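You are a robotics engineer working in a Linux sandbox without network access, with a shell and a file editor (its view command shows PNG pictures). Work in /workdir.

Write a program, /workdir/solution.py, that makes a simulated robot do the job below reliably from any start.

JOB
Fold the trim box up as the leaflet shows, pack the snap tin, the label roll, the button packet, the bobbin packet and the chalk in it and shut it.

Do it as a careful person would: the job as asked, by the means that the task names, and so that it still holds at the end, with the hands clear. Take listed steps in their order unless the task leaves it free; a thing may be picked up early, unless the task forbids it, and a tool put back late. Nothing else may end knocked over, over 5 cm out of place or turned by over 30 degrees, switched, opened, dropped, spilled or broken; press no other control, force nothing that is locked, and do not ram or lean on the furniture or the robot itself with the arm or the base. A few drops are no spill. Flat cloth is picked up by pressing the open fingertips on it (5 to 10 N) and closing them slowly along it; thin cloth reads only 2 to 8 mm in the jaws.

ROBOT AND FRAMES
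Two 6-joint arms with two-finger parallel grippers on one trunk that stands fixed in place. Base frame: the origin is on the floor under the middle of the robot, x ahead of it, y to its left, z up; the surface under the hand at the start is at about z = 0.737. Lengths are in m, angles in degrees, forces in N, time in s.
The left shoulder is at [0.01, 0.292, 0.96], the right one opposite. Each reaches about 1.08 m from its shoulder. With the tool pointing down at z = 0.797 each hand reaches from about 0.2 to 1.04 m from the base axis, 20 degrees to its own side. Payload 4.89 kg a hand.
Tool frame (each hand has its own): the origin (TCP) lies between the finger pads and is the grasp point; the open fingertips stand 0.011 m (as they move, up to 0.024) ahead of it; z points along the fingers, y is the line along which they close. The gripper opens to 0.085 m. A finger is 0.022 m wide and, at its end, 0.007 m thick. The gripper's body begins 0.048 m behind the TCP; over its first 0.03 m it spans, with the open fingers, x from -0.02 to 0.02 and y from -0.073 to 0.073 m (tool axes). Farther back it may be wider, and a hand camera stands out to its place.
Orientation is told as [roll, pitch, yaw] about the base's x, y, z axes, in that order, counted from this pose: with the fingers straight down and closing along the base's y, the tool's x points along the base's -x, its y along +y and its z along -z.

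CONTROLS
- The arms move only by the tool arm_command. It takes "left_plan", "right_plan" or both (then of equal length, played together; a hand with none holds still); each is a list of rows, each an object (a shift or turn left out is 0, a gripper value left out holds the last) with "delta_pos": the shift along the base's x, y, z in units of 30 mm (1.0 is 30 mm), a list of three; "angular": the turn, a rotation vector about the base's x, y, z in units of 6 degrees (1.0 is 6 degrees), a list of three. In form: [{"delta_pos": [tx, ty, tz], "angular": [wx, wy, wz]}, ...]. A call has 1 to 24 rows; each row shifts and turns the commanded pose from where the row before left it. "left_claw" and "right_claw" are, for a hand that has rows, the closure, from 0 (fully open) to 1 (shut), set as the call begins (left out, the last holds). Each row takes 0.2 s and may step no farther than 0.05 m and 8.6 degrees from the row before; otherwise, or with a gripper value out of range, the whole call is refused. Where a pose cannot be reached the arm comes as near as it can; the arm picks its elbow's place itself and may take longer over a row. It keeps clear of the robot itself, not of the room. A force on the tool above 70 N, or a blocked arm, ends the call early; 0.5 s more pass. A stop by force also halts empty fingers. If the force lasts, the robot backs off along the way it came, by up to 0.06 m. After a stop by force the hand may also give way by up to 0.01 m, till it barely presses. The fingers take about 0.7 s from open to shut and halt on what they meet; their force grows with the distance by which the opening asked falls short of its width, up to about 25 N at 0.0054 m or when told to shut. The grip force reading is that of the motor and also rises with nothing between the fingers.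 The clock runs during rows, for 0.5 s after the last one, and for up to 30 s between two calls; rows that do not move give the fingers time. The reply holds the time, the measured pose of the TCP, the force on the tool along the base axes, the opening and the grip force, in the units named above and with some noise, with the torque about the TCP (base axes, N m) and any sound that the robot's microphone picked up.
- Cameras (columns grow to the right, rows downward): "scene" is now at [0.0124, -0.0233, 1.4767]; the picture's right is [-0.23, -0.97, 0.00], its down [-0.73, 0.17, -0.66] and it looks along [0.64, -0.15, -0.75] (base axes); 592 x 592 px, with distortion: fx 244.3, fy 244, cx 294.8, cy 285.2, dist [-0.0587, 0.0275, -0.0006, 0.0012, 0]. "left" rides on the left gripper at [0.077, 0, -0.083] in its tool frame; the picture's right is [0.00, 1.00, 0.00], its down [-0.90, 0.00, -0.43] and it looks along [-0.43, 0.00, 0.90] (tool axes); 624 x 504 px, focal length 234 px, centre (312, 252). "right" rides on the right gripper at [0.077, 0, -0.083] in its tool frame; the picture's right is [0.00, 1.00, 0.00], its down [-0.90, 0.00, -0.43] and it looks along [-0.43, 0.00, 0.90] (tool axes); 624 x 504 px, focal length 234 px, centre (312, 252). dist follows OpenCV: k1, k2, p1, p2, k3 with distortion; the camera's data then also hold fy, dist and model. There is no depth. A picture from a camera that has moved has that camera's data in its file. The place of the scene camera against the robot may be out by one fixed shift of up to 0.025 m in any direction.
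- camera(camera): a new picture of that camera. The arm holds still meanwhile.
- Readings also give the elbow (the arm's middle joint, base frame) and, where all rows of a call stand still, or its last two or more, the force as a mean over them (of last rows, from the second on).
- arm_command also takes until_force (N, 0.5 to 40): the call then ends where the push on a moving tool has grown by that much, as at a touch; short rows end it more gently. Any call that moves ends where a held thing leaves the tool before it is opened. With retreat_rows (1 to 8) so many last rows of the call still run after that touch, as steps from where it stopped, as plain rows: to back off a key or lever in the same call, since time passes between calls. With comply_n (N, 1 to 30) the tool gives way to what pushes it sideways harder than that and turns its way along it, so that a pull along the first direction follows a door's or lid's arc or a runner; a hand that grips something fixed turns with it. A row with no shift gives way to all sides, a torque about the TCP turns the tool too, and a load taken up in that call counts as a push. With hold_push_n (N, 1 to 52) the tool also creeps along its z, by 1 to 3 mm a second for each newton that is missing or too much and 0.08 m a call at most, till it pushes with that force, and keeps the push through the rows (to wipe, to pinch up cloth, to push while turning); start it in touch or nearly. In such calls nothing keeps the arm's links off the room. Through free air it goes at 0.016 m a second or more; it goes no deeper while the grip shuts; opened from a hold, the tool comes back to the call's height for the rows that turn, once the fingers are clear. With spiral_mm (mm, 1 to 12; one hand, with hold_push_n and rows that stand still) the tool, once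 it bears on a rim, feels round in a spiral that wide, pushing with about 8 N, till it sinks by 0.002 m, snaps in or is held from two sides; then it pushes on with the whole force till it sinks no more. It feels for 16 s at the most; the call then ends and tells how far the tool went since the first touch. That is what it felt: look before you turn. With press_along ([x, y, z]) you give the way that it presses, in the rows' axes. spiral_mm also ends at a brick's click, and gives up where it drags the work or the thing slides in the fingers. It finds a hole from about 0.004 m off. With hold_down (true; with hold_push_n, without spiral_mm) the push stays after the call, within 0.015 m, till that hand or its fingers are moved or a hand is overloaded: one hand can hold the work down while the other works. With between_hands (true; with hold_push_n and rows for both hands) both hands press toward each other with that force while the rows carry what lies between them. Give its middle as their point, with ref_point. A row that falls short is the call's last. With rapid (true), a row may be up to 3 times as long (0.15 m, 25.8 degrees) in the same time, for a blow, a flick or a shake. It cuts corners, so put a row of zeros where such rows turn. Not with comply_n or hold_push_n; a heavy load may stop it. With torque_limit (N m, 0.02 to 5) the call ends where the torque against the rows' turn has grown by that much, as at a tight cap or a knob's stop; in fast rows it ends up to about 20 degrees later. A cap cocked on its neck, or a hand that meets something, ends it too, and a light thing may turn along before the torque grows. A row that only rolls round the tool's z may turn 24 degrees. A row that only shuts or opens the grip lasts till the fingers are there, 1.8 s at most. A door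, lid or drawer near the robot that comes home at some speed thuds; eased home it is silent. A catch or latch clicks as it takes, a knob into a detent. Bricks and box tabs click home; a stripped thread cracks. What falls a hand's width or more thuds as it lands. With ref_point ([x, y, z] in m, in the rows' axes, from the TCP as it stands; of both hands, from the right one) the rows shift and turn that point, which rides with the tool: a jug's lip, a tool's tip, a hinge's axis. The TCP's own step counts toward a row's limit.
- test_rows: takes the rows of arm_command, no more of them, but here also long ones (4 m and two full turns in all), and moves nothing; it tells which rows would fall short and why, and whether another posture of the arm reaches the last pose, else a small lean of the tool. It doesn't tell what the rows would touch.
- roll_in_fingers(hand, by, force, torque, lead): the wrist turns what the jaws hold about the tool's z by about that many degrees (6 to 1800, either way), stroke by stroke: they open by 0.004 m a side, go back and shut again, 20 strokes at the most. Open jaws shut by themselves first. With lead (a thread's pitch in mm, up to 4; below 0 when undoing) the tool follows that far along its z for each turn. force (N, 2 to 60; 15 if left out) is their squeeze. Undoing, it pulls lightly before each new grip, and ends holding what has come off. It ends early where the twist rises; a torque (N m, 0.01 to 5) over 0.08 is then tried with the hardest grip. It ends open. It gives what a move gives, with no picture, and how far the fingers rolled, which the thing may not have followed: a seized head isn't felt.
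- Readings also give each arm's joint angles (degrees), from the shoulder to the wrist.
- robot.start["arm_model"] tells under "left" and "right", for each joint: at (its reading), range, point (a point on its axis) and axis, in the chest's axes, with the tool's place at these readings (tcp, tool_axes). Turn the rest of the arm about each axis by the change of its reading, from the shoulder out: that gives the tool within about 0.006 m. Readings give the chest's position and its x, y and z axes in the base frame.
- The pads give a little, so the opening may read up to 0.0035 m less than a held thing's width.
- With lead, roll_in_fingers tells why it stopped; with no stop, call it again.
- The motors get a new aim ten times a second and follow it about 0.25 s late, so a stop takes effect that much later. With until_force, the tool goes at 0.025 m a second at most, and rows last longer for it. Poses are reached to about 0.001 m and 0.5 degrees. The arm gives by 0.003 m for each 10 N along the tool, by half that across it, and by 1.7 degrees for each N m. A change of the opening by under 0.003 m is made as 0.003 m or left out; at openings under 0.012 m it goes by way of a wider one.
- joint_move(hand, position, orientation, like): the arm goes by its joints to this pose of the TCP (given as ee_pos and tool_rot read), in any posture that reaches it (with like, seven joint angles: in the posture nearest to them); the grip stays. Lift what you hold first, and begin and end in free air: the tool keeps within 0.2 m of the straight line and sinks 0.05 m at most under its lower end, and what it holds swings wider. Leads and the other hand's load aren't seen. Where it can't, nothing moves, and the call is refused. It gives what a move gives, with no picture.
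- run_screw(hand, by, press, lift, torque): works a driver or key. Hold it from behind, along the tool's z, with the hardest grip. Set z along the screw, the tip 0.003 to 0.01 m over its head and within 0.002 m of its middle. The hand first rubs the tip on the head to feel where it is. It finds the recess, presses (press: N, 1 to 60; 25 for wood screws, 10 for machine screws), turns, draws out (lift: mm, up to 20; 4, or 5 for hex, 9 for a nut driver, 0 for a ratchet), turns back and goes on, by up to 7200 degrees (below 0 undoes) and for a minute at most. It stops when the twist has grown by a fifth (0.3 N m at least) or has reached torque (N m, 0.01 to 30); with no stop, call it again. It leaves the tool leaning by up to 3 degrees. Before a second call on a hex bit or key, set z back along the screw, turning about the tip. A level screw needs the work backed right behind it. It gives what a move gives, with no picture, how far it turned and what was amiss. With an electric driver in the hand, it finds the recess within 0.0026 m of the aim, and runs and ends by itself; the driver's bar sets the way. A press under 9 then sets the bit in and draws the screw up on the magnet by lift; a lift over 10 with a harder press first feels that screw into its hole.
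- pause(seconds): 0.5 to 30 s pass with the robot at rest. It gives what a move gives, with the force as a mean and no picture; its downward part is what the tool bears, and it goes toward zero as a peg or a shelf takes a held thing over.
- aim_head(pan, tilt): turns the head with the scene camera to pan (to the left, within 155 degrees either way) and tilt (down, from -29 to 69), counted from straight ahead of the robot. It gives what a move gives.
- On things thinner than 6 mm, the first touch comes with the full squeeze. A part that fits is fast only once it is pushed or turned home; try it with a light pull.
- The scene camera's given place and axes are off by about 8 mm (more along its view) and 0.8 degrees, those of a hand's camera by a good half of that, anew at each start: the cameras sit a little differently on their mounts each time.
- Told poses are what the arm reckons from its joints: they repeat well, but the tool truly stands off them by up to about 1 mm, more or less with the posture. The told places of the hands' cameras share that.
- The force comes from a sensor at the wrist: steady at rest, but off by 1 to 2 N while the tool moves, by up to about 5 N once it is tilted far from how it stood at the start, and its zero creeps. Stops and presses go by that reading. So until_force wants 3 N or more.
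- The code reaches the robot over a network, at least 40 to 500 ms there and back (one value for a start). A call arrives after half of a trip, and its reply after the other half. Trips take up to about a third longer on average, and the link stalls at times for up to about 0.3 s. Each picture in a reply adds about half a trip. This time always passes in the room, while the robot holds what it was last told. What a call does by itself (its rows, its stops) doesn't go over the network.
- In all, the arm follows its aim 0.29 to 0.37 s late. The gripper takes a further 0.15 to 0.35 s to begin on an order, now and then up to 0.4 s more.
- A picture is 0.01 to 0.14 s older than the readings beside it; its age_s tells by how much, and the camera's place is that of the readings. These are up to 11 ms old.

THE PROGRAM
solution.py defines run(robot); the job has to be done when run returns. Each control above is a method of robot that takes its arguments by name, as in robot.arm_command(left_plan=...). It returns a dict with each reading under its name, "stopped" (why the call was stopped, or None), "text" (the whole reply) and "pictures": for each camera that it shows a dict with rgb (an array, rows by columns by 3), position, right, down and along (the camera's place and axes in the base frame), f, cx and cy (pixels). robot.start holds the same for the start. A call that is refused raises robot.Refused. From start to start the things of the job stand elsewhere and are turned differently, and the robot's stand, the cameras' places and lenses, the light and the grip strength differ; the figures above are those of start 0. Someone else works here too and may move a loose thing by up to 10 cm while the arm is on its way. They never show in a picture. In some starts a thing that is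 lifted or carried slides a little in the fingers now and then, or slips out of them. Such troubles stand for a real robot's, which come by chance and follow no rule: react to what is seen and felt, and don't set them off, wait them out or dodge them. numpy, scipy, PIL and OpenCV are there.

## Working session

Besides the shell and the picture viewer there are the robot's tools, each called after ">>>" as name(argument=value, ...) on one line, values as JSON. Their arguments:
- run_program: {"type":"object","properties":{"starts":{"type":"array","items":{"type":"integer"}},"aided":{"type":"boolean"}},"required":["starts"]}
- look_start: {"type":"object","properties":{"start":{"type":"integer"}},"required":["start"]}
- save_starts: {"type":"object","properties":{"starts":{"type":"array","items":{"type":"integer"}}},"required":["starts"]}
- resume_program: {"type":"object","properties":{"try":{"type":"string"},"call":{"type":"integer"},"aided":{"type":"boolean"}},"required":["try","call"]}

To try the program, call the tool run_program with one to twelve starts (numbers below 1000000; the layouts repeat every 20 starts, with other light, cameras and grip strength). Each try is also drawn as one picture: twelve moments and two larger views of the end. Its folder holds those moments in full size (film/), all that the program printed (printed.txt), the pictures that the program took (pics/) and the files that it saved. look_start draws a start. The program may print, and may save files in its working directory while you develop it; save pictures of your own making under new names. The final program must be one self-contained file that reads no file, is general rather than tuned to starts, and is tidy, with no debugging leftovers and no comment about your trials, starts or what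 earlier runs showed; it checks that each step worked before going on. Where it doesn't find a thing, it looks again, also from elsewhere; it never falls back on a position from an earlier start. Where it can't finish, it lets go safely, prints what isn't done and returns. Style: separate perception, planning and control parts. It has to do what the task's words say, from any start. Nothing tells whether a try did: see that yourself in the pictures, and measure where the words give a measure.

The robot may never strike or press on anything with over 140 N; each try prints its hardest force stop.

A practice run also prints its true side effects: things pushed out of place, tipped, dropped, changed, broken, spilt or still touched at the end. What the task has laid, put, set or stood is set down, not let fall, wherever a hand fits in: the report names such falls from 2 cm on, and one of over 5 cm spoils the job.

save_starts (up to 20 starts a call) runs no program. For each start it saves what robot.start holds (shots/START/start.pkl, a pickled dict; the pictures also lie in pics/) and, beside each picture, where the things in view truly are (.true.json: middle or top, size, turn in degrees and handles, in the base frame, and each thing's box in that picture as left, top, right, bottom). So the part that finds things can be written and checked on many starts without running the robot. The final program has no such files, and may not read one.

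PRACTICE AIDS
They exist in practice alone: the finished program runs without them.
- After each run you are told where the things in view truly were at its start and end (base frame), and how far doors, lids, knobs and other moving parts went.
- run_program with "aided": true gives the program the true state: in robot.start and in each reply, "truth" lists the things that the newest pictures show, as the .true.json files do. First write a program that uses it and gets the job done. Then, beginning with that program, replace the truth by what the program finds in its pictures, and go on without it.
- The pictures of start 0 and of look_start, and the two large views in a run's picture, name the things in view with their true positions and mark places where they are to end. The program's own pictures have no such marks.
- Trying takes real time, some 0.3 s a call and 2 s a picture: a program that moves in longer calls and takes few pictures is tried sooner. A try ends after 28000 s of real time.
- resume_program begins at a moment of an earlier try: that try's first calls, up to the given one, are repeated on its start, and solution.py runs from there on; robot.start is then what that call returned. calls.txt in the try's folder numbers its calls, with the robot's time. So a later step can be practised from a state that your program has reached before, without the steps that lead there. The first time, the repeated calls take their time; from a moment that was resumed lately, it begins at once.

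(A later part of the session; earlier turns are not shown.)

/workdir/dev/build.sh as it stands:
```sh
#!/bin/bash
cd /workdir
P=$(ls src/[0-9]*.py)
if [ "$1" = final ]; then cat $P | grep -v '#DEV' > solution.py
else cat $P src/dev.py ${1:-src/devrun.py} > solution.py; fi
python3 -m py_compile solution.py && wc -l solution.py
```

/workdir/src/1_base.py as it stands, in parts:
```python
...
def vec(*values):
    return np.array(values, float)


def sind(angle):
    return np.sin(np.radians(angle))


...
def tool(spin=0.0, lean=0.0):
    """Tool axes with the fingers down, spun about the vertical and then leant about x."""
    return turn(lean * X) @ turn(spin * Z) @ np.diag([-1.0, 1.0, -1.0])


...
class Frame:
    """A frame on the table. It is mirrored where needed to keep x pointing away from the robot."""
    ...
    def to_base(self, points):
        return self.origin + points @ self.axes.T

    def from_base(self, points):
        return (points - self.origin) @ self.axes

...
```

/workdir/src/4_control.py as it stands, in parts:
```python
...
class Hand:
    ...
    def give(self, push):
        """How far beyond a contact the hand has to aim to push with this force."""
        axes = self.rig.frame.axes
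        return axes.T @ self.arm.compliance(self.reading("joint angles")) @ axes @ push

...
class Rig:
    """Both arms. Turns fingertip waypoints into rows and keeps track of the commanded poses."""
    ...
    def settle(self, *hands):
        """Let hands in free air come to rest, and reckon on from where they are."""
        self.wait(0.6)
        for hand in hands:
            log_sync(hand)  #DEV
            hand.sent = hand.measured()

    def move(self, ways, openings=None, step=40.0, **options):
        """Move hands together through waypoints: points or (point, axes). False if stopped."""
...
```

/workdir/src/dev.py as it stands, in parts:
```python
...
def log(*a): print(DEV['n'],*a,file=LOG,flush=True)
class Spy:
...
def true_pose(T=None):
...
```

>>> run_program(starts=[20,21,23,24,27,29,31,32,33,35], aided=true)

```text
start 20: the program ran to its end; ended at 82 s after 55 calls; force stops 0; side effects: none; picture: runs/041_start20/film.png
truly, at the start (base frame, m): trim box middle [0.723, -0.139, 0.749], turned -12.0 degrees; snap tin middle [0.541, -0.258, 0.757], turned 96.0 degrees; trim box inside top [0.723, -0.137, 0.751], turned -12.0 degrees; label roll middle [0.608, 0.227, 0.758], turned 0.0 degrees; button packet middle [0.54, -0.416, 0.758], turned 133.0 degrees; bobbin packet middle [0.622, -0.542, 0.758], turned 12.0 degrees; chalk middle [0.88, 0.251, 0.756], turned 30.0 degrees; trim box left lid wing middle [0.666, 0.098, 0.749], turned to 0.0 degrees (shut 90.0, open 0.0); trim box inner wall middle [0.688, -0.3, 0.749], turned to 0.0 degrees (shut 90.0, open 0.0); trim box left back ear middle [0.633, -0.007, 0.749], turned to 0.0 degrees (shut 90.0, open 0.0); trim box wall top middle [0.694, -0.274, 0.749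], turned to -0.0 degrees (shut 90.0, open 0.0); trim box left front ear middle [0.586, -0.225, 0.749], turned to -0.0 degrees (shut 90.0, open 0.0); trim box lid middle [0.768, 0.072, 0.749], turned to 0.0 degrees (shut 90.0, open 0.0); trim box front wall middle [0.7, -0.247, 0.749], turned to -0.0 degrees (shut 90.0, open 0.0); trim box lid flap middle [0.789, 0.171, 0.749], turned to 0.0 degrees (shut 90.0, open 0.0); trim box back wall middle [0.746, -0.031, 0.749], turned to -0.0 degrees (shut 90.0, open 0.0)
truly, at the end (base frame, m): trim box middle [0.711, -0.138, 0.749], turned -8.0 degrees; snap tin middle [0.538, -0.259, 0.757], turned 95.0 degrees; trim box inside top [0.711, -0.137, 0.751], turned -8.0 degrees; label roll middle [0.608, 0.227, 0.758], turned 0.0 degrees; button packet middle [0.54, -0.416, 0.758], turned 133.0 degrees; bobbin packet middle [0.622, -0.542, 0.758], turned 12.0 degrees; chalk middle [0.88, 0.251, 0.756], turned 30.0 degrees; trim box left front ear middle [0.582, -0.235, 0.749], turned to 0.0 degrees (shut 90.0, open 0.0); trim box inner wall middle [0.689, -0.302, 0.749], turned to 0.0 degrees (shut 90.0, open 0.0); trim box wall top middle [0.693, -0.275, 0.749], turned to 0.0 degrees (shut 90.0, open 0.0)
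truly, parts that move: trim box left lid wing turns from 90 (shut) to 0 (open) degrees: 0 at the start, 0 to 0 on the way, 0 at the end; trim box inner wall turns from 90 (shut) to 0 (open) degrees: 0 at the start, 0 to 0 on the way, 0 at the end; trim box left back ear turns from 90 (shut) to 0 (open) degrees: 0 at the start, 0 to 0 on the way, 0 at the end; trim box wall top turns from 90 (shut) to 0 (open) degrees: -0 at the start, -0 to -0 on the way, 0 at the end; trim box left front ear turns from 90 (shut) to 0 (open) degrees: -0 at the start, -0 to -0 on the way, 0 at the end; trim box lid turns from 90 (shut) to 0 (open) degrees: 0 at the start, 0 to 0 on the way, 0 at the end; trim box front wall turns from 90 (shut) to 0 (open) degrees: -0 at the start, -0 to -0 on the way, 0 at the end; trim box lid flap turns from 90 (shut) to 0 (open) degrees: 0 at the start, 0 to 0 on the way, 0 at the end

start 21: the program ran to its end; ended at 99 s after 55 calls; force stops 0; side effects: none; picture: runs/041_start21/film.png
truly, at the start (base frame, m): trim box middle [0.811, -0.01, 0.733], turned 6.0 degrees; snap tin middle [0.791, -0.304, 0.741], turned -26.0 degrees; trim box inside top [0.811, -0.009, 0.734], turned 6.0 degrees; label roll middle [0.883, 0.436, 0.741], turned -41.0 degrees; button packet middle [0.896, -0.273, 0.741], turned 79.0 degrees; bobbin packet middle [0.99, -0.317, 0.742], turned -125.0 degrees; chalk middle [0.935, 0.339, 0.74], turned 171.0 degrees; trim box left lid wing middle [0.685, 0.198, 0.733], turned to 0.0 degrees (shut 90.0, open 0.0); trim box lid flap middle [0.78, 0.306, 0.733], turned to 0.0 degrees (shut 90.0, open 0.0); trim box lid middle [0.79, 0.205, 0.733], turned to 0.0 degrees (shut 90.0, open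 0.0); trim box left front ear middle [0.707, -0.133, 0.733], turned to -0.0 degrees (shut 90.0, open 0.0); trim box left back ear middle [0.685, 0.088, 0.733], turned to 0.0 degrees (shut 90.0, open 0.0); trim box left side middle [0.696, -0.022, 0.733], turned to 0.0 degrees (shut 90.0, open 0.0); trim box back wall middle [0.8, 0.1, 0.733], turned to -0.0 degrees (shut 90.0, open 0.0); trim box right lid wing middle [0.895, 0.218, 0.733], turned to 0.0 degrees (shut 90.0, open 0.0); trim box inner wall middle [0.827, -0.175, 0.733], turned to 0.0 degrees (shut 90.0, open 0.0)
truly, at the end (base frame, m): trim box middle [0.806, -0.011, 0.733], turned 3.0 degrees; snap tin middle [0.791, -0.304, 0.741], turned -26.0 degrees; trim box inside top [0.806, -0.009, 0.734], turned 3.0 degrees; label roll middle [0.883, 0.436, 0.741], turned -41.0 degrees; button packet middle [0.896, -0.273, 0.741], turned 79.0 degrees; bobbin packet middle [0.99, -0.317, 0.742], turned -125.0 degrees; chalk middle [0.935, 0.339, 0.74], turned 171.0 degrees
truly, parts that move: trim box left lid wing turns from 90 (shut) to 0 (open) degrees: 0 at the start, 0 to 0 on the way, 0 at the end; trim box lid flap turns from 90 (shut) to 0 (open) degrees: 0 at the start, 0 to 0 on the way, 0 at the end; trim box lid turns from 90 (shut) to 0 (open) degrees: 0 at the start, 0 to 0 on the way, 0 at the end; trim box left front ear turns from 90 (shut) to 0 (open) degrees: -0 at the start, -0 to -0 on the way, 0 at the end; trim box left back ear turns from 90 (shut) to 0 (open) degrees: 0 at the start, 0 to 0 on the way, 0 at the end; trim box left side turns from 90 (shut) to 0 (open) degrees: 0 at the start, 0 to 0 on the way, 0 at the end; trim box back wall turns from 90 (shut) to 0 (open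) degrees: -0 at the start, -0 to -0 on the way, -0 at the end; trim box right lid wing turns from 90 (shut) to 0 (open) degrees: 0 at the start, 0 to 0 on the way, 0 at the end

start 23: the program ran to its end; ended at 108 s after 55 calls; force stops 0; side effects: none; picture: runs/041_start23/film.png
truly, at the start (base frame, m): trim box middle [0.746, 0.084, 0.744], turned 16.0 degrees; snap tin middle [0.662, -0.219, 0.752], turned -177.0 degrees; trim box inside top [0.745, 0.086, 0.746], turned 16.0 degrees; label roll middle [0.99, 0.494, 0.753], turned 82.0 degrees; button packet middle [0.737, -0.271, 0.753], turned -180.0 degrees; bobbin packet middle [0.884, -0.197, 0.753], turned -143.0 degrees; chalk middle [0.773, 0.522, 0.751], turned -161.0 degrees; trim box left lid wing middle [0.583, 0.265, 0.744], turned to 0.0 degrees (shut 90.0, open 0.0); trim box left front ear middle [0.666, -0.056, 0.744], turned to -0.0 degrees (shut 90.0, open 0.0); trim box lid middle [0.685, 0.292, 0.744], turned to 0.0 degrees (shut 90.0, open 0.0); trim box lid flap middle [0.656, 0.389, 0.744], turned to 0.0 degrees (shut 90.0, open 0.0); trim box left back ear middle [0.604, 0.158, 0.744], turned to 0.0 degrees (shut 90.0, open 0.0); trim box inner wall middle [0.792, -0.074, 0.744], turned to 0.0 degrees (shut 90.0, open 0.0); trim box wall top middle [0.784, -0.048, 0.744], turned to -0.0 degrees (shut 90.0, open 0.0); trim box back wall middle [0.714, 0.191, 0.744], turned to -0.0 degrees (shut 90.0, open 0.0); trim box front wall middle [0.777, -0.022, 0.744], turned to -0.0 degrees (shut 90.0, open 0.0)
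truly, at the end (base frame, m): trim box middle [0.741, 0.085, 0.744], turned 13.0 degrees; snap tin middle [0.662, -0.219, 0.752], turned -177.0 degrees; trim box inside top [0.74, 0.087, 0.746], turned 13.0 degrees; label roll middle [0.99, 0.494, 0.753], turned 82.0 degrees; button packet middle [0.737, -0.271, 0.753], turned -180.0 degrees; bobbin packet middle [0.884, -0.197, 0.753], turned -143.0 degrees; chalk middle [0.773, 0.522, 0.751], turned -161.0 degrees; trim box left lid wing middle [0.589, 0.275, 0.744], turned to 0.1 degrees (shut 90.0, open 0.0); trim box lid flap middle [0.67, 0.394, 0.744], turned to 0.0 degrees (shut 90.0, open 0.0); trim box lid middle [0.692, 0.296, 0.744], turned to 0.0 degrees (shut 90.0, open 0.0)
truly, parts that move: trim box left lid wing turns from 90 (shut) to 0 (open) degrees: 0 at the start, 0 to 0.1 on the way, 0.1 at the end; trim box left front ear turns from 90 (shut) to 0 (open) degrees: -0 at the start, -0 to -0 on the way, 0 at the end; trim box lid turns from 90 (shut) to 0 (open) degrees: 0 at the start, 0 to 0 on the way, 0 at the end; trim box lid flap turns from 90 (shut) to 0 (open) degrees: 0 at the start, 0 to 0 on the way, 0 at the end; trim box left back ear turns from 90 (shut) to 0 (open) degrees: 0 at the start, 0 to 0 on the way, 0 at the end; trim box inner wall turns from 90 (shut) to 0 (open) degrees: 0 at the start, 0 to 0 on the way, -0 at the end; trim box wall top turns from 90 (shut) to 0 (open) degrees: -0 at the start, -0 to -0 on the way, -0 at the end; trim box back wall turns from 90 (shut) to 0 (open) degrees: -0 at the start, -0 to -0 on the way, -0 at the end

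start 24: the program ran to its end; ended at 89 s after 55 calls; force stops 0; side effects: none; picture: runs/041_start24/film.png
truly, at the start (base frame, m): trim box middle [0.799, -0.03, 0.735], turned 21.0 degrees; snap tin middle [0.858, -0.3, 0.743], turned 144.0 degrees; trim box inside top [0.798, -0.028, 0.736], turned 21.0 degrees; label roll middle [0.913, 0.305, 0.743], turned 174.0 degrees; button packet middle [0.645, -0.339, 0.743], turned -87.0 degrees; bobbin packet middle [0.696, -0.429, 0.744], turned 174.0 degrees; chalk middle [0.918, 0.427, 0.742], turned 164.0 degrees; trim box left lid wing middle [0.622, 0.137, 0.735], turned to 0.0 degrees (shut 90.0, open 0.0); trim box lid middle [0.721, 0.172, 0.735], turned to 0.0 degrees (shut 90.0, open 0.0); trim box lid flap middle [0.685, 0.266, 0.735], turned to 0.0 degrees (shut 90.0, open 0.0); trim box left front ear middle [0.732, -0.176, 0.735], turned to -0.0 degrees (shut 90.0, open 0.0); trim box left back ear middle [0.652, 0.032, 0.735], turned to 0.0 degrees (shut 90.0, open 0.0); trim box back wall middle [0.759, 0.074, 0.735], turned to -0.0 degrees (shut 90.0, open 0.0); trim box right lid wing middle [0.819, 0.213, 0.735], turned to 0.0 degrees (shut 90.0, open 0.0); trim box left side middle [0.691, -0.071, 0.735], turned to 0.0 degrees (shut 90.0, open 0.0); trim box right back ear middle [0.867, 0.114, 0.735], turned to 0.0 degrees (shut 90.0, open 0.0)
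truly, at the end (base frame, m): trim box middle [0.794, -0.028, 0.735], turned 17.0 degrees; snap tin middle [0.858, -0.3, 0.743], turned 144.0 degrees; trim box inside top [0.793, -0.027, 0.736], turned 17.0 degrees; label roll middle [0.913, 0.305, 0.743], turned 174.0 degrees; button packet middle [0.645, -0.339, 0.743], turned -87.0 degrees; bobbin packet middle [0.696, -0.429, 0.744], turned 174.0 degrees; chalk middle [0.918, 0.427, 0.742], turned 164.0 degrees
truly, parts that move: trim box left lid wing turns from 90 (shut) to 0 (open) degrees: 0 at the start, 0 to 0.1 on the way, 0.1 at the end; trim box lid turns from 90 (shut) to 0 (open) degrees: 0 at the start, 0 to 0 on the way, 0 at the end; trim box lid flap turns from 90 (shut) to 0 (open) degrees: 0 at the start, 0 to 0 on the way, 0 at the end; trim box left front ear turns from 90 (shut) to 0 (open) degrees: -0 at the start, -0 to -0 on the way, 0 at the end; trim box left back ear turns from 90 (shut) to 0 (open) degrees: 0 at the start, 0 to 0 on the way, 0 at the end; trim box back wall turns from 90 (shut) to 0 (open) degrees: -0 at the start, -0 to -0 on the way, -0 at the end; trim box right lid wing turns from 90 (shut) to 0 (open) degrees: 0 at the start, 0 to 0.1 on the way, 0.1 at the end; trim box left side turns from 90 (shut) to 0 (open) degrees: 0 at the start, 0 to 0 on the way, 0 at the end

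start 27: the program ran to its end; ended at 85 s after 55 calls; force stops 0; side effects: none; picture: runs/041_start27/film.png
truly, at the start (base frame, m): trim box middle [0.639, 0.172, 0.746], turned -155.0 degrees; snap tin middle [0.957, -0.143, 0.754], turned -52.0 degrees; trim box inside top [0.64, 0.171, 0.748], turned -155.0 degrees; label roll middle [0.519, 0.433, 0.755], turned -126.0 degrees; button packet middle [0.873, -0.2, 0.755], turned 67.0 degrees; bobbin packet middle [0.735, -0.334, 0.755], turned -171.0 degrees; chalk middle [0.658, 0.469, 0.753], turned 10.0 degrees; trim box right lid wing middle [0.634, -0.071, 0.746], turned to 0.0 degrees (shut 90.0, open 0.0); trim box lid flap middle [0.771, -0.116, 0.746], turned to 0.0 degrees (shut 90.0, open 0.0); trim box wall top middle [0.582, 0.298, 0.746], turned to -0.0 degrees (shut 90.0, open 0.0); trim box inner wall middle [0.57, 0.323, 0.746], turned to 0.0 degrees (shut 90.0, open 0.0); trim box front wall middle [0.593, 0.273, 0.746], turned to -0.0 degrees (shut 90.0, open 0.0); trim box lid middle [0.729, -0.024, 0.746], turned to 0.0 degrees (shut 90.0, open 0.0); trim box right front ear middle [0.487, 0.227, 0.746], turned to -0.0 degrees (shut 90.0, open 0.0); trim box right back ear middle [0.58, 0.024, 0.746], turned to 0.0 degrees (shut 90.0, open 0.0); trim box left front ear middle [0.697, 0.323, 0.746], turned to -0.0 degrees (shut 90.0, open 0.0)
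truly, at the end (base frame, m): trim box middle [0.629, 0.171, 0.746], turned -160.0 degrees; snap tin middle [0.957, -0.143, 0.754], turned -52.0 degrees; trim box inside top [0.63, 0.17, 0.748], turned -160.0 degrees; label roll middle [0.519, 0.433, 0.755], turned -126.0 degrees; button packet middle [0.873, -0.2, 0.755], turned 67.0 degrees; bobbin packet middle [0.735, -0.334, 0.755], turned -171.0 degrees; chalk middle [0.658, 0.469, 0.753], turned 10.0 degrees; trim box inner wall middle [0.573, 0.326, 0.746], turned to -0.0 degrees (shut 90.0, open 0.0); trim box wall top middle [0.582, 0.301, 0.746], turned to -0.0 degrees (shut 90.0, open 0.0); trim box right front ear middle [0.482, 0.238, 0.746], turned to 0.0 degrees (shut 90.0, open 0.0); trim box front wall middle [0.591, 0.275, 0.746], turned to 0.0 degrees (shut 90.0, open 0.0); trim box left front ear middle [0.699, 0.316, 0.746], turned to 0.0 degrees (shut 90.0, open 0.0)
truly, parts that move: trim box right lid wing turns from 90 (shut) to 0 (open) degrees: 0 at the start, 0 to 0.1 on the way, 0.1 at the end; trim box lid flap turns from 90 (shut) to 0 (open) degrees: 0 at the start, 0 to 0 on the way, 0 at the end; trim box wall top turns from 90 (shut) to 0 (open) degrees: -0 at the start, -0 to -0 on the way, -0 at the end; trim box inner wall turns from 90 (shut) to 0 (open) degrees: 0 at the start, 0 to 0 on the way, -0 at the end; trim box front wall turns from 90 (shut) to 0 (open) degrees: -0 at the start, -0 to -0 on the way, 0 at the end; trim box lid turns from 90 (shut) to 0 (open) degrees: 0 at the start, 0 to 0 on the way, 0 at the end; trim box right front ear turns from 90 (shut) to 0 (open) degrees: -0 at the start, -0 to -0 on the way, 0 at the end; trim box right back ear turns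 from 90 (shut) to 0 (open) degrees: 0 at the start, 0 to 0 on the way, 0 at the end

start 29: the program ran to its end; ended at 88 s after 55 calls; force stops 0; side effects: none; picture: runs/041_start29/film.png
truly, at the start (base frame, m): trim box middle [0.76, -0.044, 0.737], turned -23.0 degrees; snap tin middle [0.695, -0.342, 0.745], turned 14.0 degrees; trim box inside top [0.76, -0.042, 0.739], turned -23.0 degrees; label roll middle [0.649, 0.434, 0.746], turned 56.0 degrees; button packet middle [0.785, -0.443, 0.746], turned 78.0 degrees; bobbin packet middle [0.897, -0.372, 0.746], turned -93.0 degrees; chalk middle [0.661, 0.306, 0.744], turned 22.0 degrees; trim box left back ear middle [0.696, 0.103, 0.737], turned to 0.0 degrees (shut 90.0, open 0.0); trim box left lid wing middle [0.748, 0.199, 0.737], turned to 0.0 degrees (shut 90.0, open 0.0); trim box left side middle [0.653, 0.001, 0.737], turned to 0.0 degrees (shut 90.0, open 0.0); trim box left front ear middle [0.609, -0.102, 0.737], turned to -0.0 degrees (shut 90.0, open 0.0); trim box inner wall middle [0.695, -0.196, 0.737], turned to 0.0 degrees (shut 90.0, open 0.0); trim box wall top middle [0.706, -0.171, 0.737], turned to -0.0 degrees (shut 90.0, open 0.0); trim box front wall middle [0.716, -0.146, 0.737], turned to -0.0 degrees (shut 90.0, open 0.0); trim box back wall middle [0.803, 0.058, 0.737], turned to -0.0 degrees (shut 90.0, open 0.0); trim box lid middle [0.844, 0.155, 0.737], turned to 0.0 degrees (shut 90.0, open 0.0)
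truly, at the end (base frame, m): trim box middle [0.748, -0.044, 0.737], turned -18.0 degrees; snap tin middle [0.695, -0.342, 0.745], turned 14.0 degrees; trim box inside top [0.749, -0.042, 0.739], turned -18.0 degrees; label roll middle [0.649, 0.434, 0.746], turned 56.0 degrees; button packet middle [0.785, -0.443, 0.746], turned 78.0 degrees; bobbin packet middle [0.897, -0.372, 0.746], turned -93.0 degrees; chalk middle [0.661, 0.306, 0.744], turned 22.0 degrees
truly, parts that move: trim box left back ear turns from 90 (shut) to 0 (open) degrees: 0 at the start, 0 to 0 on the way, 0 at the end; trim box left lid wing turns from 90 (shut) to 0 (open) degrees: 0 at the start, 0 to 0 on the way, 0 at the end; trim box left side turns from 90 (shut) to 0 (open) degrees: 0 at the start, 0 to 0 on the way, 0 at the end; trim box left front ear turns from 90 (shut) to 0 (open) degrees: -0 at the start, -0 to -0 on the way, 0 at the end; trim box inner wall turns from 90 (shut) to 0 (open) degrees: 0 at the start, 0 to 0 on the way, 0 at the end; trim box wall top turns from 90 (shut) to 0 (open) degrees: -0 at the start, -0 to -0 on the way, 0 at the end; trim box front wall turns from 90 (shut) to 0 (open) degrees: -0 at the start, -0 to -0 on the way, 0 at the end; trim box back wall turns from 90 (shut) to 0 (open) degrees: -0 at the start, -0 to -0 on the way, -0 at the end

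start 31: the program ran to its end; ended at 92 s after 55 calls; force stops 0; side effects: none; picture: runs/041_start31/film.png
truly, at the start (base frame, m): trim box middle [0.683, 0.035, 0.744], turned 22.0 degrees; snap tin middle [0.593, -0.337, 0.752], turned -8.0 degrees; trim box inside top [0.682, 0.036, 0.746], turned 22.0 degrees; label roll middle [0.874, 0.347, 0.753], turned 80.0 degrees; button packet middle [0.619, -0.246, 0.753], turned 90.0 degrees; bobbin packet middle [0.748, -0.279, 0.753], turned -180.0 degrees; chalk middle [0.655, 0.402, 0.751], turned 120.0 degrees; trim box lid flap middle [0.562, 0.328, 0.744], turned to 0.0 degrees (shut 90.0, open 0.0); trim box lid middle [0.6, 0.235, 0.744], turned to 0.0 degrees (shut 90.0, open 0.0); trim box left front ear middle [0.618, -0.113, 0.744], turned to -0.0 degrees (shut 90.0, open 0.0); trim box left lid wing middle [0.501, 0.198, 0.744], turned to 0.0 degrees (shut 90.0, open 0.0); trim box right lid wing middle [0.697, 0.278, 0.744], turned to 0.0 degrees (shut 90.0, open 0.0); trim box back wall middle [0.64, 0.137, 0.744], turned to -0.0 degrees (shut 90.0, open 0.0); trim box left back ear middle [0.534, 0.093, 0.744], turned to 0.0 degrees (shut 90.0, open 0.0); trim box inner wall middle [0.745, -0.118, 0.744], turned to 0.0 degrees (shut 90.0, open 0.0); trim box wall top middle [0.735, -0.093, 0.744], turned to -0.0 degrees (shut 90.0, open 0.0)
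truly, at the end (base frame, m): trim box middle [0.676, 0.036, 0.744], turned 18.0 degrees; snap tin middle [0.593, -0.337, 0.752], turned -8.0 degrees; trim box inside top [0.676, 0.037, 0.746], turned 18.0 degrees; label roll middle [0.874, 0.347, 0.753], turned 80.0 degrees; button packet middle [0.619, -0.246, 0.753], turned 90.0 degrees; bobbin packet middle [0.748, -0.279, 0.753], turned -180.0 degrees; chalk middle [0.655, 0.402, 0.751], turned 120.0 degrees; trim box lid flap middle [0.577, 0.337, 0.744], turned to 0.0 degrees (shut 90.0, open 0.0); trim box left lid wing middle [0.507, 0.211, 0.744], turned to 0.1 degrees (shut 90.0, open 0.0); trim box lid middle [0.608, 0.241, 0.744], turned to 0.0 degrees (shut 90.0, open 0.0)
truly, parts that move: trim box lid flap turns from 90 (shut) to 0 (open) degrees: 0 at the start, 0 to 0 on the way, 0 at the end; trim box lid turns from 90 (shut) to 0 (open) degrees: 0 at the start, 0 to 0 on the way, 0 at the end; trim box left front ear turns from 90 (shut) to 0 (open) degrees: -0 at the start, -0 to -0 on the way, 0 at the end; trim box left lid wing turns from 90 (shut) to 0 (open) degrees: 0 at the start, 0 to 0.1 on the way, 0.1 at the end; trim box right lid wing turns from 90 (shut) to 0 (open) degrees: 0 at the start, 0 to 0.1 on the way, 0.1 at the end; trim box back wall turns from 90 (shut) to 0 (open) degrees: -0 at the start, -0 to -0 on the way, -0 at the end; trim box left back ear turns from 90 (shut) to 0 (open) degrees: 0 at the start, 0 to 0 on the way, 0 at the end; trim box inner wall turns from 90 (shut) to 0 (open) degrees: 0 at the start, 0 to 0 on the way, -0 at the end

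start 32: the program ran to its end; ended at 90 s after 55 calls; force stops 0; side effects: none; picture: runs/041_start32/film.png
truly, at the start (base frame, m): trim box middle [0.657, -0.057, 0.742], turned -28.0 degrees; snap tin middle [0.537, -0.397, 0.75], turned -145.0 degrees; trim box inside top [0.658, -0.055, 0.744], turned -28.0 degrees; label roll middle [0.472, 0.045, 0.751], turned 157.0 degrees; button packet middle [0.666, -0.46, 0.751], turned -142.0 degrees; bobbin packet middle [0.819, -0.268, 0.751], turned -144.0 degrees; chalk middle [0.925, 0.231, 0.749], turned -104.0 degrees; trim box left back ear middle [0.606, 0.095, 0.742], turned to 0.0 degrees (shut 90.0, open 0.0); trim box right front ear middle [0.707, -0.21, 0.742], turned to -0.0 degrees (shut 90.0, open 0.0); trim box left side middle [0.555, -0.003, 0.742], turned to 0.0 degrees (shut 90.0, open 0.0); trim box inner wall middle [0.58, -0.203, 0.742], turned to 0.0 degrees (shut 90.0, open 0.0); trim box left lid wing middle [0.666, 0.187, 0.742], turned to 0.0 degrees (shut 90.0, open 0.0); trim box wall top middle [0.593, -0.179, 0.742], turned to -0.0 degrees (shut 90.0, open 0.0); trim box back wall middle [0.709, 0.041, 0.742], turned to -0.0 degrees (shut 90.0, open 0.0); trim box front wall middle [0.605, -0.155, 0.742], turned to -0.0 degrees (shut 90.0, open 0.0); trim box lid middle [0.758, 0.135, 0.742], turned to 0.0 degrees (shut 90.0, open 0.0)
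truly, at the end (base frame, m): trim box middle [0.645, -0.056, 0.742], turned -23.0 degrees; snap tin middle [0.537, -0.397, 0.75], turned -145.0 degrees; trim box inside top [0.646, -0.055, 0.744], turned -23.0 degrees; label roll middle [0.472, 0.045, 0.751], turned 157.0 degrees; button packet middle [0.666, -0.46, 0.751], turned -142.0 degrees; bobbin packet middle [0.819, -0.268, 0.751], turned -144.0 degrees; chalk middle [0.925, 0.231, 0.749], turned -104.0 degrees; trim box inner wall middle [0.58, -0.208, 0.742], turned to 0.0 degrees (shut 90.0, open 0.0); trim box wall top middle [0.591, -0.183, 0.742], turned to 0.0 degrees (shut 90.0, open 0.0)
truly, parts that move: trim box left back ear turns from 90 (shut) to 0 (open) degrees: 0 at the start, 0 to 0 on the way, 0 at the end; trim box right front ear turns from 90 (shut) to 0 (open) degrees: -0 at the start, -0 to -0 on the way, 0 at the end; trim box left side turns from 90 (shut) to 0 (open) degrees: 0 at the start, 0 to 0 on the way, 0 at the end; trim box inner wall turns from 90 (shut) to 0 (open) degrees: 0 at the start, 0 to 0 on the way, 0 at the end; trim box left lid wing turns from 90 (shut) to 0 (open) degrees: 0 at the start, 0 to 0 on the way, 0 at the end; trim box wall top turns from 90 (shut) to 0 (open) degrees: -0 at the start, -0 to -0 on the way, 0 at the end; trim box back wall turns from 90 (shut) to 0 (open) degrees: -0 at the start, -0 to -0 on the way, -0 at the end; trim box front wall turns from 90 (shut) to 0 (open) degrees: -0 at the start, -0 to -0 on the way, 0 at the end

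start 33: the program ran to its end; ended at 96 s after 55 calls; force stops 0; side effects: none; picture: runs/041_start33/film.png
truly, at the start (base frame, m): trim box middle [0.837, 0.064, 0.746], turned 180.0 degrees; snap tin middle [0.715, -0.384, 0.754], turned 55.0 degrees; trim box inside top [0.837, 0.063, 0.747], turned 180.0 degrees; label roll middle [0.783, 0.359, 0.754], turned -140.0 degrees; button packet middle [0.844, -0.384, 0.754], turned -141.0 degrees; bobbin packet middle [0.622, -0.471, 0.755], turned 2.0 degrees; chalk middle [0.671, 0.259, 0.753], turned 54.0 degrees; trim box lid flap middle [0.836, -0.253, 0.746], turned to 0.0 degrees (shut 90.0, open 0.0); trim box right lid wing middle [0.731, -0.155, 0.746], turned to 0.0 degrees (shut 90.0, open 0.0); trim box right front ear middle [0.722, 0.177, 0.746], turned to -0.0 degrees (shut 90.0, open 0.0); trim box lid middle [0.837, -0.152, 0.746], turned to 0.0 degrees (shut 90.0, open 0.0); trim box right side middle [0.721, 0.064, 0.746], turned to 0.0 degrees (shut 90.0, open 0.0); trim box right back ear middle [0.721, -0.046, 0.746], turned to 0.0 degrees (shut 90.0, open 0.0); trim box left lid wing middle [0.942, -0.155, 0.746], turned to 0.0 degrees (shut 90.0, open 0.0); trim box front wall middle [0.837, 0.175, 0.746], turned to -0.0 degrees (shut 90.0, open 0.0); trim box wall top middle [0.837, 0.202, 0.746], turned to -0.0 degrees (shut 90.0, open 0.0)
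truly, at the end (base frame, m): trim box middle [0.824, 0.064, 0.746], turned 180.0 degrees; snap tin middle [0.715, -0.384, 0.754], turned 55.0 degrees; trim box inside top [0.824, 0.062, 0.747], turned 180.0 degrees; label roll middle [0.783, 0.359, 0.754], turned -140.0 degrees; button packet middle [0.844, -0.384, 0.754], turned -141.0 degrees; bobbin packet middle [0.622, -0.471, 0.755], turned 2.0 degrees; chalk middle [0.671, 0.259, 0.753], turned 54.0 degrees
truly, parts that move: trim box lid flap turns from 90 (shut) to 0 (open) degrees: 0 at the start, 0 to 0 on the way, 0 at the end; trim box right lid wing turns from 90 (shut) to 0 (open) degrees: 0 at the start, 0 to 0 on the way, 0 at the end; trim box right front ear turns from 90 (shut) to 0 (open) degrees: -0 at the start, -0 to -0 on the way, 0 at the end; trim box lid turns from 90 (shut) to 0 (open) degrees: 0 at the start, 0 to 0 on the way, 0 at the end; trim box right side turns from 90 (shut) to 0 (open) degrees: 0 at the start, 0 to 0 on the way, 0 at the end; trim box right back ear turns from 90 (shut) to 0 (open) degrees: 0 at the start, 0 to 0 on the way, 0 at the end; trim box left lid wing turns from 90 (shut) to 0 (open) degrees: 0 at the start, 0 to 0 on the way, 0 at the end; trim box front wall turns from 90 (shut) to 0 (open) degrees: -0 at the start, -0 to -0 on the way, 0 at the end

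start 35: the program ran to its end; ended at 89 s after 55 calls; force stops 0; side effects: none; picture: runs/041_start35/film.png
truly, at the start (base frame, m): trim box middle [0.746, 0.106, 0.75], turned 172.0 degrees; snap tin middle [1.056, -0.324, 0.758], turned -14.0 degrees; trim box inside top [0.746, 0.104, 0.751], turned 172.0 degrees; label roll middle [0.702, 0.375, 0.758], turned 109.0 degrees; button packet middle [0.89, -0.279, 0.758], turned 1.0 degrees; bobbin packet middle [0.971, -0.13, 0.759], turned -168.0 degrees; chalk middle [0.967, 0.018, 0.757], turned -156.0 degrees; trim box lid flap middle [0.701, -0.208, 0.75], turned to 0.0 degrees (shut 90.0, open 0.0); trim box right side middle [0.631, 0.122, 0.75], turned to 0.0 degrees (shut 90.0, open 0.0); trim box right front ear middle [0.647, 0.234, 0.75], turned to -0.0 degrees (shut 90.0, open 0.0); trim box right lid wing middle [0.61, -0.096, 0.75], turned to 0.0 degrees (shut 90.0, open 0.0); trim box lid middle [0.715, -0.108, 0.75], turned to 0.0 degrees (shut 90.0, open 0.0); trim box right back ear middle [0.616, 0.013, 0.75], turned to 0.0 degrees (shut 90.0, open 0.0); trim box left lid wing middle [0.82, -0.126, 0.75], turned to 0.0 degrees (shut 90.0, open 0.0); trim box front wall middle [0.761, 0.216, 0.75], turned to -0.0 degrees (shut 90.0, open 0.0); trim box wall top middle [0.765, 0.243, 0.75], turned to -0.0 degrees (shut 90.0, open 0.0)
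truly, at the end (base frame, m): trim box middle [0.742, 0.106, 0.75], turned 175.0 degrees; snap tin middle [1.056, -0.324, 0.758], turned -14.0 degrees; trim box inside top [0.742, 0.105, 0.752], turned 175.0 degrees; label roll middle [0.702, 0.375, 0.758], turned 109.0 degrees; button packet middle [0.89, -0.279, 0.758], turned 1.0 degrees; bobbin packet middle [0.971, -0.13, 0.759], turned -168.0 degrees; chalk middle [0.967, 0.018, 0.757], turned -156.0 degrees; trim box right front ear middle [0.637, 0.228, 0.75], turned to 0.0 degrees (shut 90.0, open 0.0)
truly, parts that move: trim box lid flap turns from 90 (shut) to 0 (open) degrees: 0 at the start, 0 to 0 on the way, 0 at the end; trim box right side turns from 90 (shut) to 0 (open) degrees: 0 at the start, 0 to 0 on the way, 0 at the end; trim box right front ear turns from 90 (shut) to 0 (open) degrees: -0 at the start, -0 to -0 on the way, 0 at the end; trim box right lid wing turns from 90 (shut) to 0 (open) degrees: 0 at the start, 0 to 0.1 on the way, 0.1 at the end; trim box lid turns from 90 (shut) to 0 (open) degrees: 0 at the start, 0 to 0 on the way, -0 at the end; trim box right back ear turns from 90 (shut) to 0 (open) degrees: 0 at the start, 0 to 0 on the way, 0 at the end; trim box left lid wing turns from 90 (shut) to 0 (open) degrees: 0 at the start, 0 to 0.1 on the way, 0.1 at the end; trim box front wall turns from 90 (shut) to 0 (open) degrees: -0 at the start, -0 to -0 on the way, 0 at the end
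```

```bash
cd /workdir && for s in 20 21 23 27 32; do cat runs/041_start$s/log.txt | grep -v item | cut -c1-170; done; grep -h -E "NEAR|REACH|DESYNC" runs/041*/log.txt | head; ls runs/041_start20 runs/041_start20/pics | tr '\n' ' '
```

```text
4 true [ 723.  -139.   747.8  -12. ]
22    STOP stopped in row 8 (right hand): the force on the tool changed by as much as was asked; the commanded pose now l [-0.6 -0.  -1.1]
23 touch r p[  0.1 -60.2   2.4] f[-0.5 -0.1 -0.7] 
26    STOP stopped in row 8 (left hand): the force on the tool changed by as much as was asked; the commanded pose now li [-0.1  0.1 -0.6]
27 touch l p[ -0.4 219.9   3.4] f[ 0.1  0.3 -0.4] 
30 press 8 r p[ -0.2 -60.3   2.2] f[-1.5  0.4 -5.7] l p[ -0.4 220.2   3.2] f[-0.3 -0.6 -7.4] 
30 want [array([ -7.2, -62.9,  -0.9])] [array([-46.3, 214.8,  -1.3])]
31 dragged r p[ -7.5 -62.3   2.3] f[-1.3  1.  -5.8] l p[-45.  215.1   3.1] f[-3.3 -0.1 -5.8] 
34 moved [-11.9   0.9   0.    4.5] [ -7.1 -61.4   3. ] [-28.9 217.7   3. ]
4 true [811.  -10.  731.2   6. ]
22    STOP stopped in row 7 (right hand): the force on the tool changed by as much as was asked; the commanded pose now l [-0.6  0.4 -2. ]
23 touch r p[  0.2 -60.9   4.2] f[-0.3  0.2 -1.4] 
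26    STOP stopped in row 8 (left hand): the force on the tool changed by as much as was asked; the commanded pose now li [-0.2 -0.3 -0.9]
27 touch l p[ -0.1 219.2   2.8] f[-0.1 -0.5 -0.8] 
30 press 15 r p[ -0.7 -59.8   3.7] f[  2.3   1.6 -16.2] l p[ -0.3 220.2   2.2] f[ -0.2  -0.7 -12.8] 
30 want [array([-23.1, -58.4,  -5.5])] [array([  6.2, 220.8,  -4.9])]
31 dragged r p[-18.9 -58.6   3.8] f[ -7.1   1.3 -13.2] l p[  5.5 219.8   2.1] f[  5.8  -0.1 -13.1] 
34 moved [-5.1 -0.8  0.  -2.8] [ -8.1 -60.2   3. ] [  5.5 219.5   3. ]
4 true [746.   84.  742.8  16. ]
22    STOP stopped in row 8 (right hand): the force on the tool changed by as much as was asked; the commanded pose now l [ 0.2  0.2 -0.6]
23 touch r p[ -0.2 -59.9   2.7] f[ 0.5  0.1 -0.6] 
26    STOP stopped in row 8 (left hand): the force on the tool changed by as much as was asked; the commanded pose now li [ 0.9 -0.2 -0.7]
27 touch l p[ -0.5 219.7   2.3] f[ 0.8 -0.2 -0.3] 
30 press 25 r p[ -0.7 -59.7   2.3] f[  0.5  -0.4 -23.4] l p[ -0.7 220.    1.8] f[  0.1  -0.  -20.8] 
30 want [array([-26. , -55.7, -11.2])] [array([ 13.3, 222.8,  -8.6])]
31 dragged r p[-21.  -55.9   2.2] f[ -9.5   1.8 -21.2] l p[ 10.5 221.8   1.6] f[ 12.6   1.7 -24.8] 
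34 moved [-5.2  0.9  0.  -3. ] [ -7.9 -57.6   3. ] [  7. 222.   3.]
4 true [ 638.9  172.3  744.8 -155.5]
18    sync right [0.3 2.2 0.2] [ 0.2 -0.2  0.4]
22    STOP stopped in row 8 (left hand): the force on the tool changed by as much as was asked; the commanded pose now li [-0.2  0.4 -1.5]
23 touch l p[ -0.3 -59.6   2.7] f[-0.5  0.2 -0.9] 
26    STOP stopped in row 7 (right hand): the force on the tool changed by as much as was asked; the commanded pose now l [ 0.3  0.3 -0.9]
27 touch r p[  0.2 219.4   2.6] f[-0.   0.1 -0.7] 
30 press 25 l p[ -0.9 -61.1   2.5] f[  1.8   2.4 -23.5] r p[ -0.4 220.    2.3] f[ -0.2   0.4 -21.5] 
30 want [array([ -7.7, -67.1,  -8.1])] [array([-47.4, 211.4, -10.4])]
31 dragged l p[ -4.9 -63.9   2.3] f[ -0.9  -3.9 -23.9] r p[-40.7 213.5   2.2] f[-11.1  -1.7 -20.1] 
34 moved [-9.7 -1.1  0.  -4.6] [ -4.4 -62.8   3. ] [-27.  216.2   3. ]
4 true [657.  -57.  740.8 -28. ]
18    sync right [-1.1 -2.  -0.4] [-0.5 -0.1 -0.6]
22    STOP stopped in row 7 (right hand): the force on the tool changed by as much as was asked; the commanded pose now l [-0.1 -0.2 -0.7]
23 touch r p[  0.3 -59.4   2.5] f[-0.2  0.1 -0.3] 
26    STOP stopped in row 8 (left hand): the force on the tool changed by as much as was asked; the commanded pose now li [ 0.2 -0.1 -1.4]
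27 touch l p[  0.8 219.7   2.1] f[ 0.  -0.4 -0.8] 
30 press 8 r p[ -0.4 -60.8   2.2] f[ 0.3  0.9 -6.7] l p[ -0.3 220.3   1.8] f[-0.5 -1.  -5.4] 
30 want [array([ -5.6, -67.1,  -0.8])] [array([-44.8, 210.5,  -1.2])]
31 dragged r p[ -5.1 -66.    2.3] f[-0.2 -1.1 -6.3] l p[-42.4 210.2   2. ] f[-3.6 -1.  -6.9] 
34 moved [-12.1   1.    0.    5. ] [ -5.9 -64.6   3. ] [-30.2 214.4   3. ]
runs/041_start20: calls.txt film film.png log.txt pics printed.txt solution.py truth_004.pkl truth_007.pkl truth_008.pkl truth_011.pkl truth_012.pkl truth_015.pkl truth_016.pkl truth_019.pkl truth_020.pkl truth_034.pkl truth_038.pkl truth_042.pkl truth_046.pkl truth_050.pkl truth_054.pkl  runs/041_start20/pics: 000_left.json 000_left.png 000_right.json 000_right.png 000_scene.json 000_scene.png 005_scene.json 005_scene.png 009_left.json 009_left.png 010_right.json 010_right.png 013_left.json 013_left.png 014_right.json 014_right.png 018_left.json 018_left.png 019_right.json 019_right.png 023_left.json 023_left.png 024_right.json 024_right.png 041_right.json 041_right.png 046_right.json 046_right.png 051_left.json 051_left.png 056_right.json 056_right.png 061_right.json 061_right.png 066_left.json 066_left.png 
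```

```bash
cd /workdir && cat > dev/e22.py <<'E'
def run(robot):
    robot=Spy(robot); rig=Rig(robot); L,R=rig.hands
    robot.camera(camera='scene'); p=true_pose()
    rig.frame=box=Frame(p[:3],p[3]); F,K=(R,L) if box.side>0 else (L,R)
    a,b=vec(0,-60,3),vec(0,200,3)
    rig.move({F:[(a+100*Z,tool(90))],K:[(b+100*Z,tool(-90))]},{F:0,K:0}); sg=1
    for N,step,lean,d in ((2.5,4,0,X),(5,4,0,X),(12,4,0,X),(30,4,0,X),(5,1,0,X),(12,1,0,X),(5,12,0,X),(12,12,0,X),(5,4,15,X),(12,4,15,X),(5,4,0,Y),(12,4,0,Y),(5,4,0,(X+Y)*.7),(12,4,0,(X+Y)*.7)):
        sg=-sg; l=11*sind(lean)*Z
        rig.move({F:[(a+10*Z,tool(90,lean))],K:[(b+10*Z,tool(-90,-lean))]}); rig.settle(F,K)
        rig.move({F:[a+l-.7*Z+F.give(-N*Z)],K:[b+l-.7*Z+K.give(-N*Z)]},step=4); t0=F.tip,K.tip
        rig.move({h:[h.aim+sg*36*d+h.give(sg*d*N/2)] for h in (F,K)},step=step); t1=F.tip,K.tip; f=F.push,K.push
        rig.move({h:[h.tip+3*Z,h.tip+10*Z] for h in (F,K)})
        robot.camera(camera='scene'); q=true_pose(); g=Frame(q[:3],q[3])
        log(N,step,lean,'fingers',(t1[0]-t0[0])[:2],(t1[1]-t0[1])[:2],'card',(box.from_base(g.to_base(a))-a)[:2],(box.from_base(g.to_base(b))-b)[:2],*f)
        rig.frame=box=g
E
dev/build.sh dev/e22.py
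```

```text
418 solution.py
```

>>> run_program(starts=[38,30], aided=true)

```text
start 38: the program ran to its end; ended at 133 s after 88 calls; force stops 0; side effects: none; picture: runs/042_start38/film.png
truly, at the start (base frame, m): trim box middle [0.705, -0.021, 0.741], turned 1.0 degrees; snap tin middle [0.634, -0.317, 0.749], turned 33.0 degrees; trim box inside top [0.705, -0.02, 0.742], turned 1.0 degrees; label roll middle [0.775, 0.403, 0.749], turned 134.0 degrees; button packet middle [0.916, -0.463, 0.749], turned -42.0 degrees; bobbin packet middle [0.688, -0.47, 0.75], turned 46.0 degrees; chalk middle [0.974, 0.286, 0.748], turned -142.0 degrees; trim box left lid wing middle [0.594, 0.195, 0.741], turned to 0.0 degrees (shut 90.0, open 0.0); trim box left back ear middle [0.587, 0.086, 0.741], turned to 0.0 degrees (shut 90.0, open 0.0); trim box left front ear middle [0.593, -0.137, 0.741], turned to -0.0 degrees (shut 90.0, open 0.0); trim box lid middle [0.7, 0.195, 0.741], turned to 0.0 degrees (shut 90.0, open 0.0); trim box back wall middle [0.703, 0.089, 0.741], turned to -0.0 degrees (shut 90.0, open 0.0); trim box lid flap middle [0.697, 0.296, 0.741], turned to 0.0 degrees (shut 90.0, open 0.0); trim box left side middle [0.59, -0.024, 0.741], turned to 0.0 degrees (shut 90.0, open 0.0); trim box inner wall middle [0.709, -0.186, 0.741], turned to 0.0 degrees (shut 90.0, open 0.0); trim box wall top middle [0.709, -0.16, 0.741], turned to -0.0 degrees (shut 90.0, open 0.0)
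truly, at the end (base frame, m): trim box middle [0.738, -0.019, 0.741], turned 2.0 degrees; snap tin middle [0.634, -0.317, 0.749], turned 33.0 degrees; trim box inside top [0.738, -0.018, 0.742], turned 2.0 degrees; label roll middle [0.775, 0.403, 0.749], turned 134.0 degrees; button packet middle [0.916, -0.463, 0.749], turned -42.0 degrees; chalk middle [0.974, 0.286, 0.748], turned -142.0 degrees; trim box lid middle [0.73, 0.197, 0.741], turned to 0.0 degrees (shut 90.0, open 0.0); trim box front wall middle [0.743, -0.13, 0.741], turned to 0.0 degrees (shut 90.0, open 0.0); trim box wall top middle [0.744, -0.157, 0.741], turned to -0.0 degrees (shut 90.0, open 0.0); trim box back wall middle [0.734, 0.091, 0.741], turned to -0.0 degrees (shut 90.0, open 0.0); trim box left lid wing middle [0.624, 0.196, 0.741], turned to 0.1 degrees (shut 90.0, open 0.0); trim box right lid wing middle [0.835, 0.204, 0.741], turned to 0.1 degrees (shut 90.0, open 0.0); trim box inner wall middle [0.745, -0.184, 0.741], turned to -0.0 degrees (shut 90.0, open 0.0); trim box lid flap middle [0.726, 0.298, 0.741], turned to 0.0 degrees (shut 90.0, open 0.0); trim box right front ear middle [0.858, -0.127, 0.741], turned to 0.0 degrees (shut 90.0, open 0.0); trim box right side middle [0.854, -0.015, 0.741], turned to 0.0 degrees (shut 90.0, open 0.0)
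truly, parts that move: trim box left lid wing turns from 90 (shut) to 0 (open) degrees: 0 at the start, 0 to 0.1 on the way, 0.1 at the end; trim box left back ear turns from 90 (shut) to 0 (open) degrees: 0 at the start, 0 to 0 on the way, 0 at the end; trim box left front ear turns from 90 (shut) to 0 (open) degrees: -0 at the start, -0 to -0 on the way, 0 at the end; trim box lid turns from 90 (shut) to 0 (open) degrees: 0 at the start, 0 to 0 on the way, 0 at the end; trim box back wall turns from 90 (shut) to 0 (open) degrees: -0 at the start, -0 to -0 on the way, -0 at the end; trim box lid flap turns from 90 (shut) to 0 (open) degrees: 0 at the start, 0 to 0 on the way, 0 at the end; trim box left side turns from 90 (shut) to 0 (open) degrees: 0 at the start, 0 to 0 on the way, 0 at the end; trim box inner wall turns from 90 (shut) to 0 (open) degrees: 0 at the start, 0 to 0 on the way, -0 at the end

start 30: the program ran to its end; ended at 141 s after 88 calls; force stops 0; side effects: none; picture: runs/042_start30/film.png
truly, at the start (base frame, m): trim box middle [0.623, 0.198, 0.746], turned 174.0 degrees; snap tin middle [0.839, -0.234, 0.754], turned -1.0 degrees; trim box inside top [0.623, 0.196, 0.748], turned 174.0 degrees; label roll middle [0.611, 0.542, 0.755], turned 78.0 degrees; button packet middle [0.762, -0.264, 0.755], turned -56.0 degrees; bobbin packet middle [0.526, -0.207, 0.755], turned 146.0 degrees; chalk middle [0.489, 0.429, 0.753], turned -63.0 degrees; trim box front wall middle [0.634, 0.308, 0.746], turned to -0.0 degrees (shut 90.0, open 0.0); trim box wall top middle [0.637, 0.335, 0.746], turned to -0.0 degrees (shut 90.0, open 0.0); trim box lid flap middle [0.592, -0.118, 0.746], turned to 0.0 degrees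 (shut 90.0, open 0.0); trim box inner wall middle [0.639, 0.362, 0.746], turned to 0.0 degrees (shut 90.0, open 0.0); trim box right front ear middle [0.519, 0.321, 0.746], turned to -0.0 degrees (shut 90.0, open 0.0); trim box right side middle [0.508, 0.209, 0.746], turned to 0.0 degrees (shut 90.0, open 0.0); trim box left front ear middle [0.749, 0.298, 0.746], turned to -0.0 degrees (shut 90.0, open 0.0); trim box right lid wing middle [0.496, -0.01, 0.746], turned to 0.0 degrees (shut 90.0, open 0.0); trim box lid middle [0.602, -0.018, 0.746], turned to 0.0 degrees (shut 90.0, open 0.0)
truly, at the end (base frame, m): trim box middle [0.655, 0.204, 0.746], turned 173.0 degrees; snap tin middle [0.839, -0.234, 0.754], turned -1.0 degrees; trim box inside top [0.655, 0.203, 0.748], turned 173.0 degrees; label roll middle [0.611, 0.542, 0.755], turned 78.0 degrees; button packet middle [0.762, -0.264, 0.755], turned -56.0 degrees; bobbin packet middle [0.526, -0.207, 0.755], turned 146.0 degrees; chalk middle [0.489, 0.429, 0.753], turned -63.0 degrees; trim box lid middle [0.63, -0.011, 0.746], turned to 0.0 degrees (shut 90.0, open 0.0); trim box front wall middle [0.668, 0.314, 0.746], turned to 0.0 degrees (shut 90.0, open 0.0); trim box wall top middle [0.671, 0.341, 0.746], turned to -0.0 degrees (shut 90.0, open 0.0); trim box back wall middle [0.643, 0.094, 0.746], turned to -0.0 degrees (shut 90.0, open 0.0); trim box left lid wing middle [0.735, -0.026, 0.746], turned to 0.1 degrees (shut 90.0, open 0.0); trim box right lid wing middle [0.525, -0.002, 0.746], turned to 0.1 degrees (shut 90.0, open 0.0); trim box inner wall middle [0.674, 0.368, 0.746], turned to -0.0 degrees (shut 90.0, open 0.0); trim box lid flap middle [0.619, -0.111, 0.746], turned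 to 0.1 degrees (shut 90.0, open 0.0); trim box right front ear middle [0.553, 0.329, 0.746], turned to 0.0 degrees (shut 90.0, open 0.0)
truly, parts that move: trim box front wall turns from 90 (shut) to 0 (open) degrees: -0 at the start, -0 to -0 on the way, 0 at the end; trim box wall top turns from 90 (shut) to 0 (open) degrees: -0 at the start, -0 to -0 on the way, -0 at the end; trim box lid flap turns from 90 (shut) to 0 (open) degrees: 0 at the start, 0 to 0.1 on the way, 0.1 at the end; trim box inner wall turns from 90 (shut) to 0 (open) degrees: 0 at the start, 0 to 0 on the way, -0 at the end; trim box right front ear turns from 90 (shut) to 0 (open) degrees: -0 at the start, -0 to -0 on the way, 0 at the end; trim box right side turns from 90 (shut) to 0 (open) degrees: 0 at the start, 0 to 0 on the way, 0 at the end; trim box left front ear turns from 90 (shut) to 0 (open) degrees: -0 at the start, -0 to -0 on the way, 0 at the end; trim box right lid wing turns from 90 (shut) to 0 (open) degrees: 0 at the start, 0 to 0.1 on the way, 0.1 at the end
```

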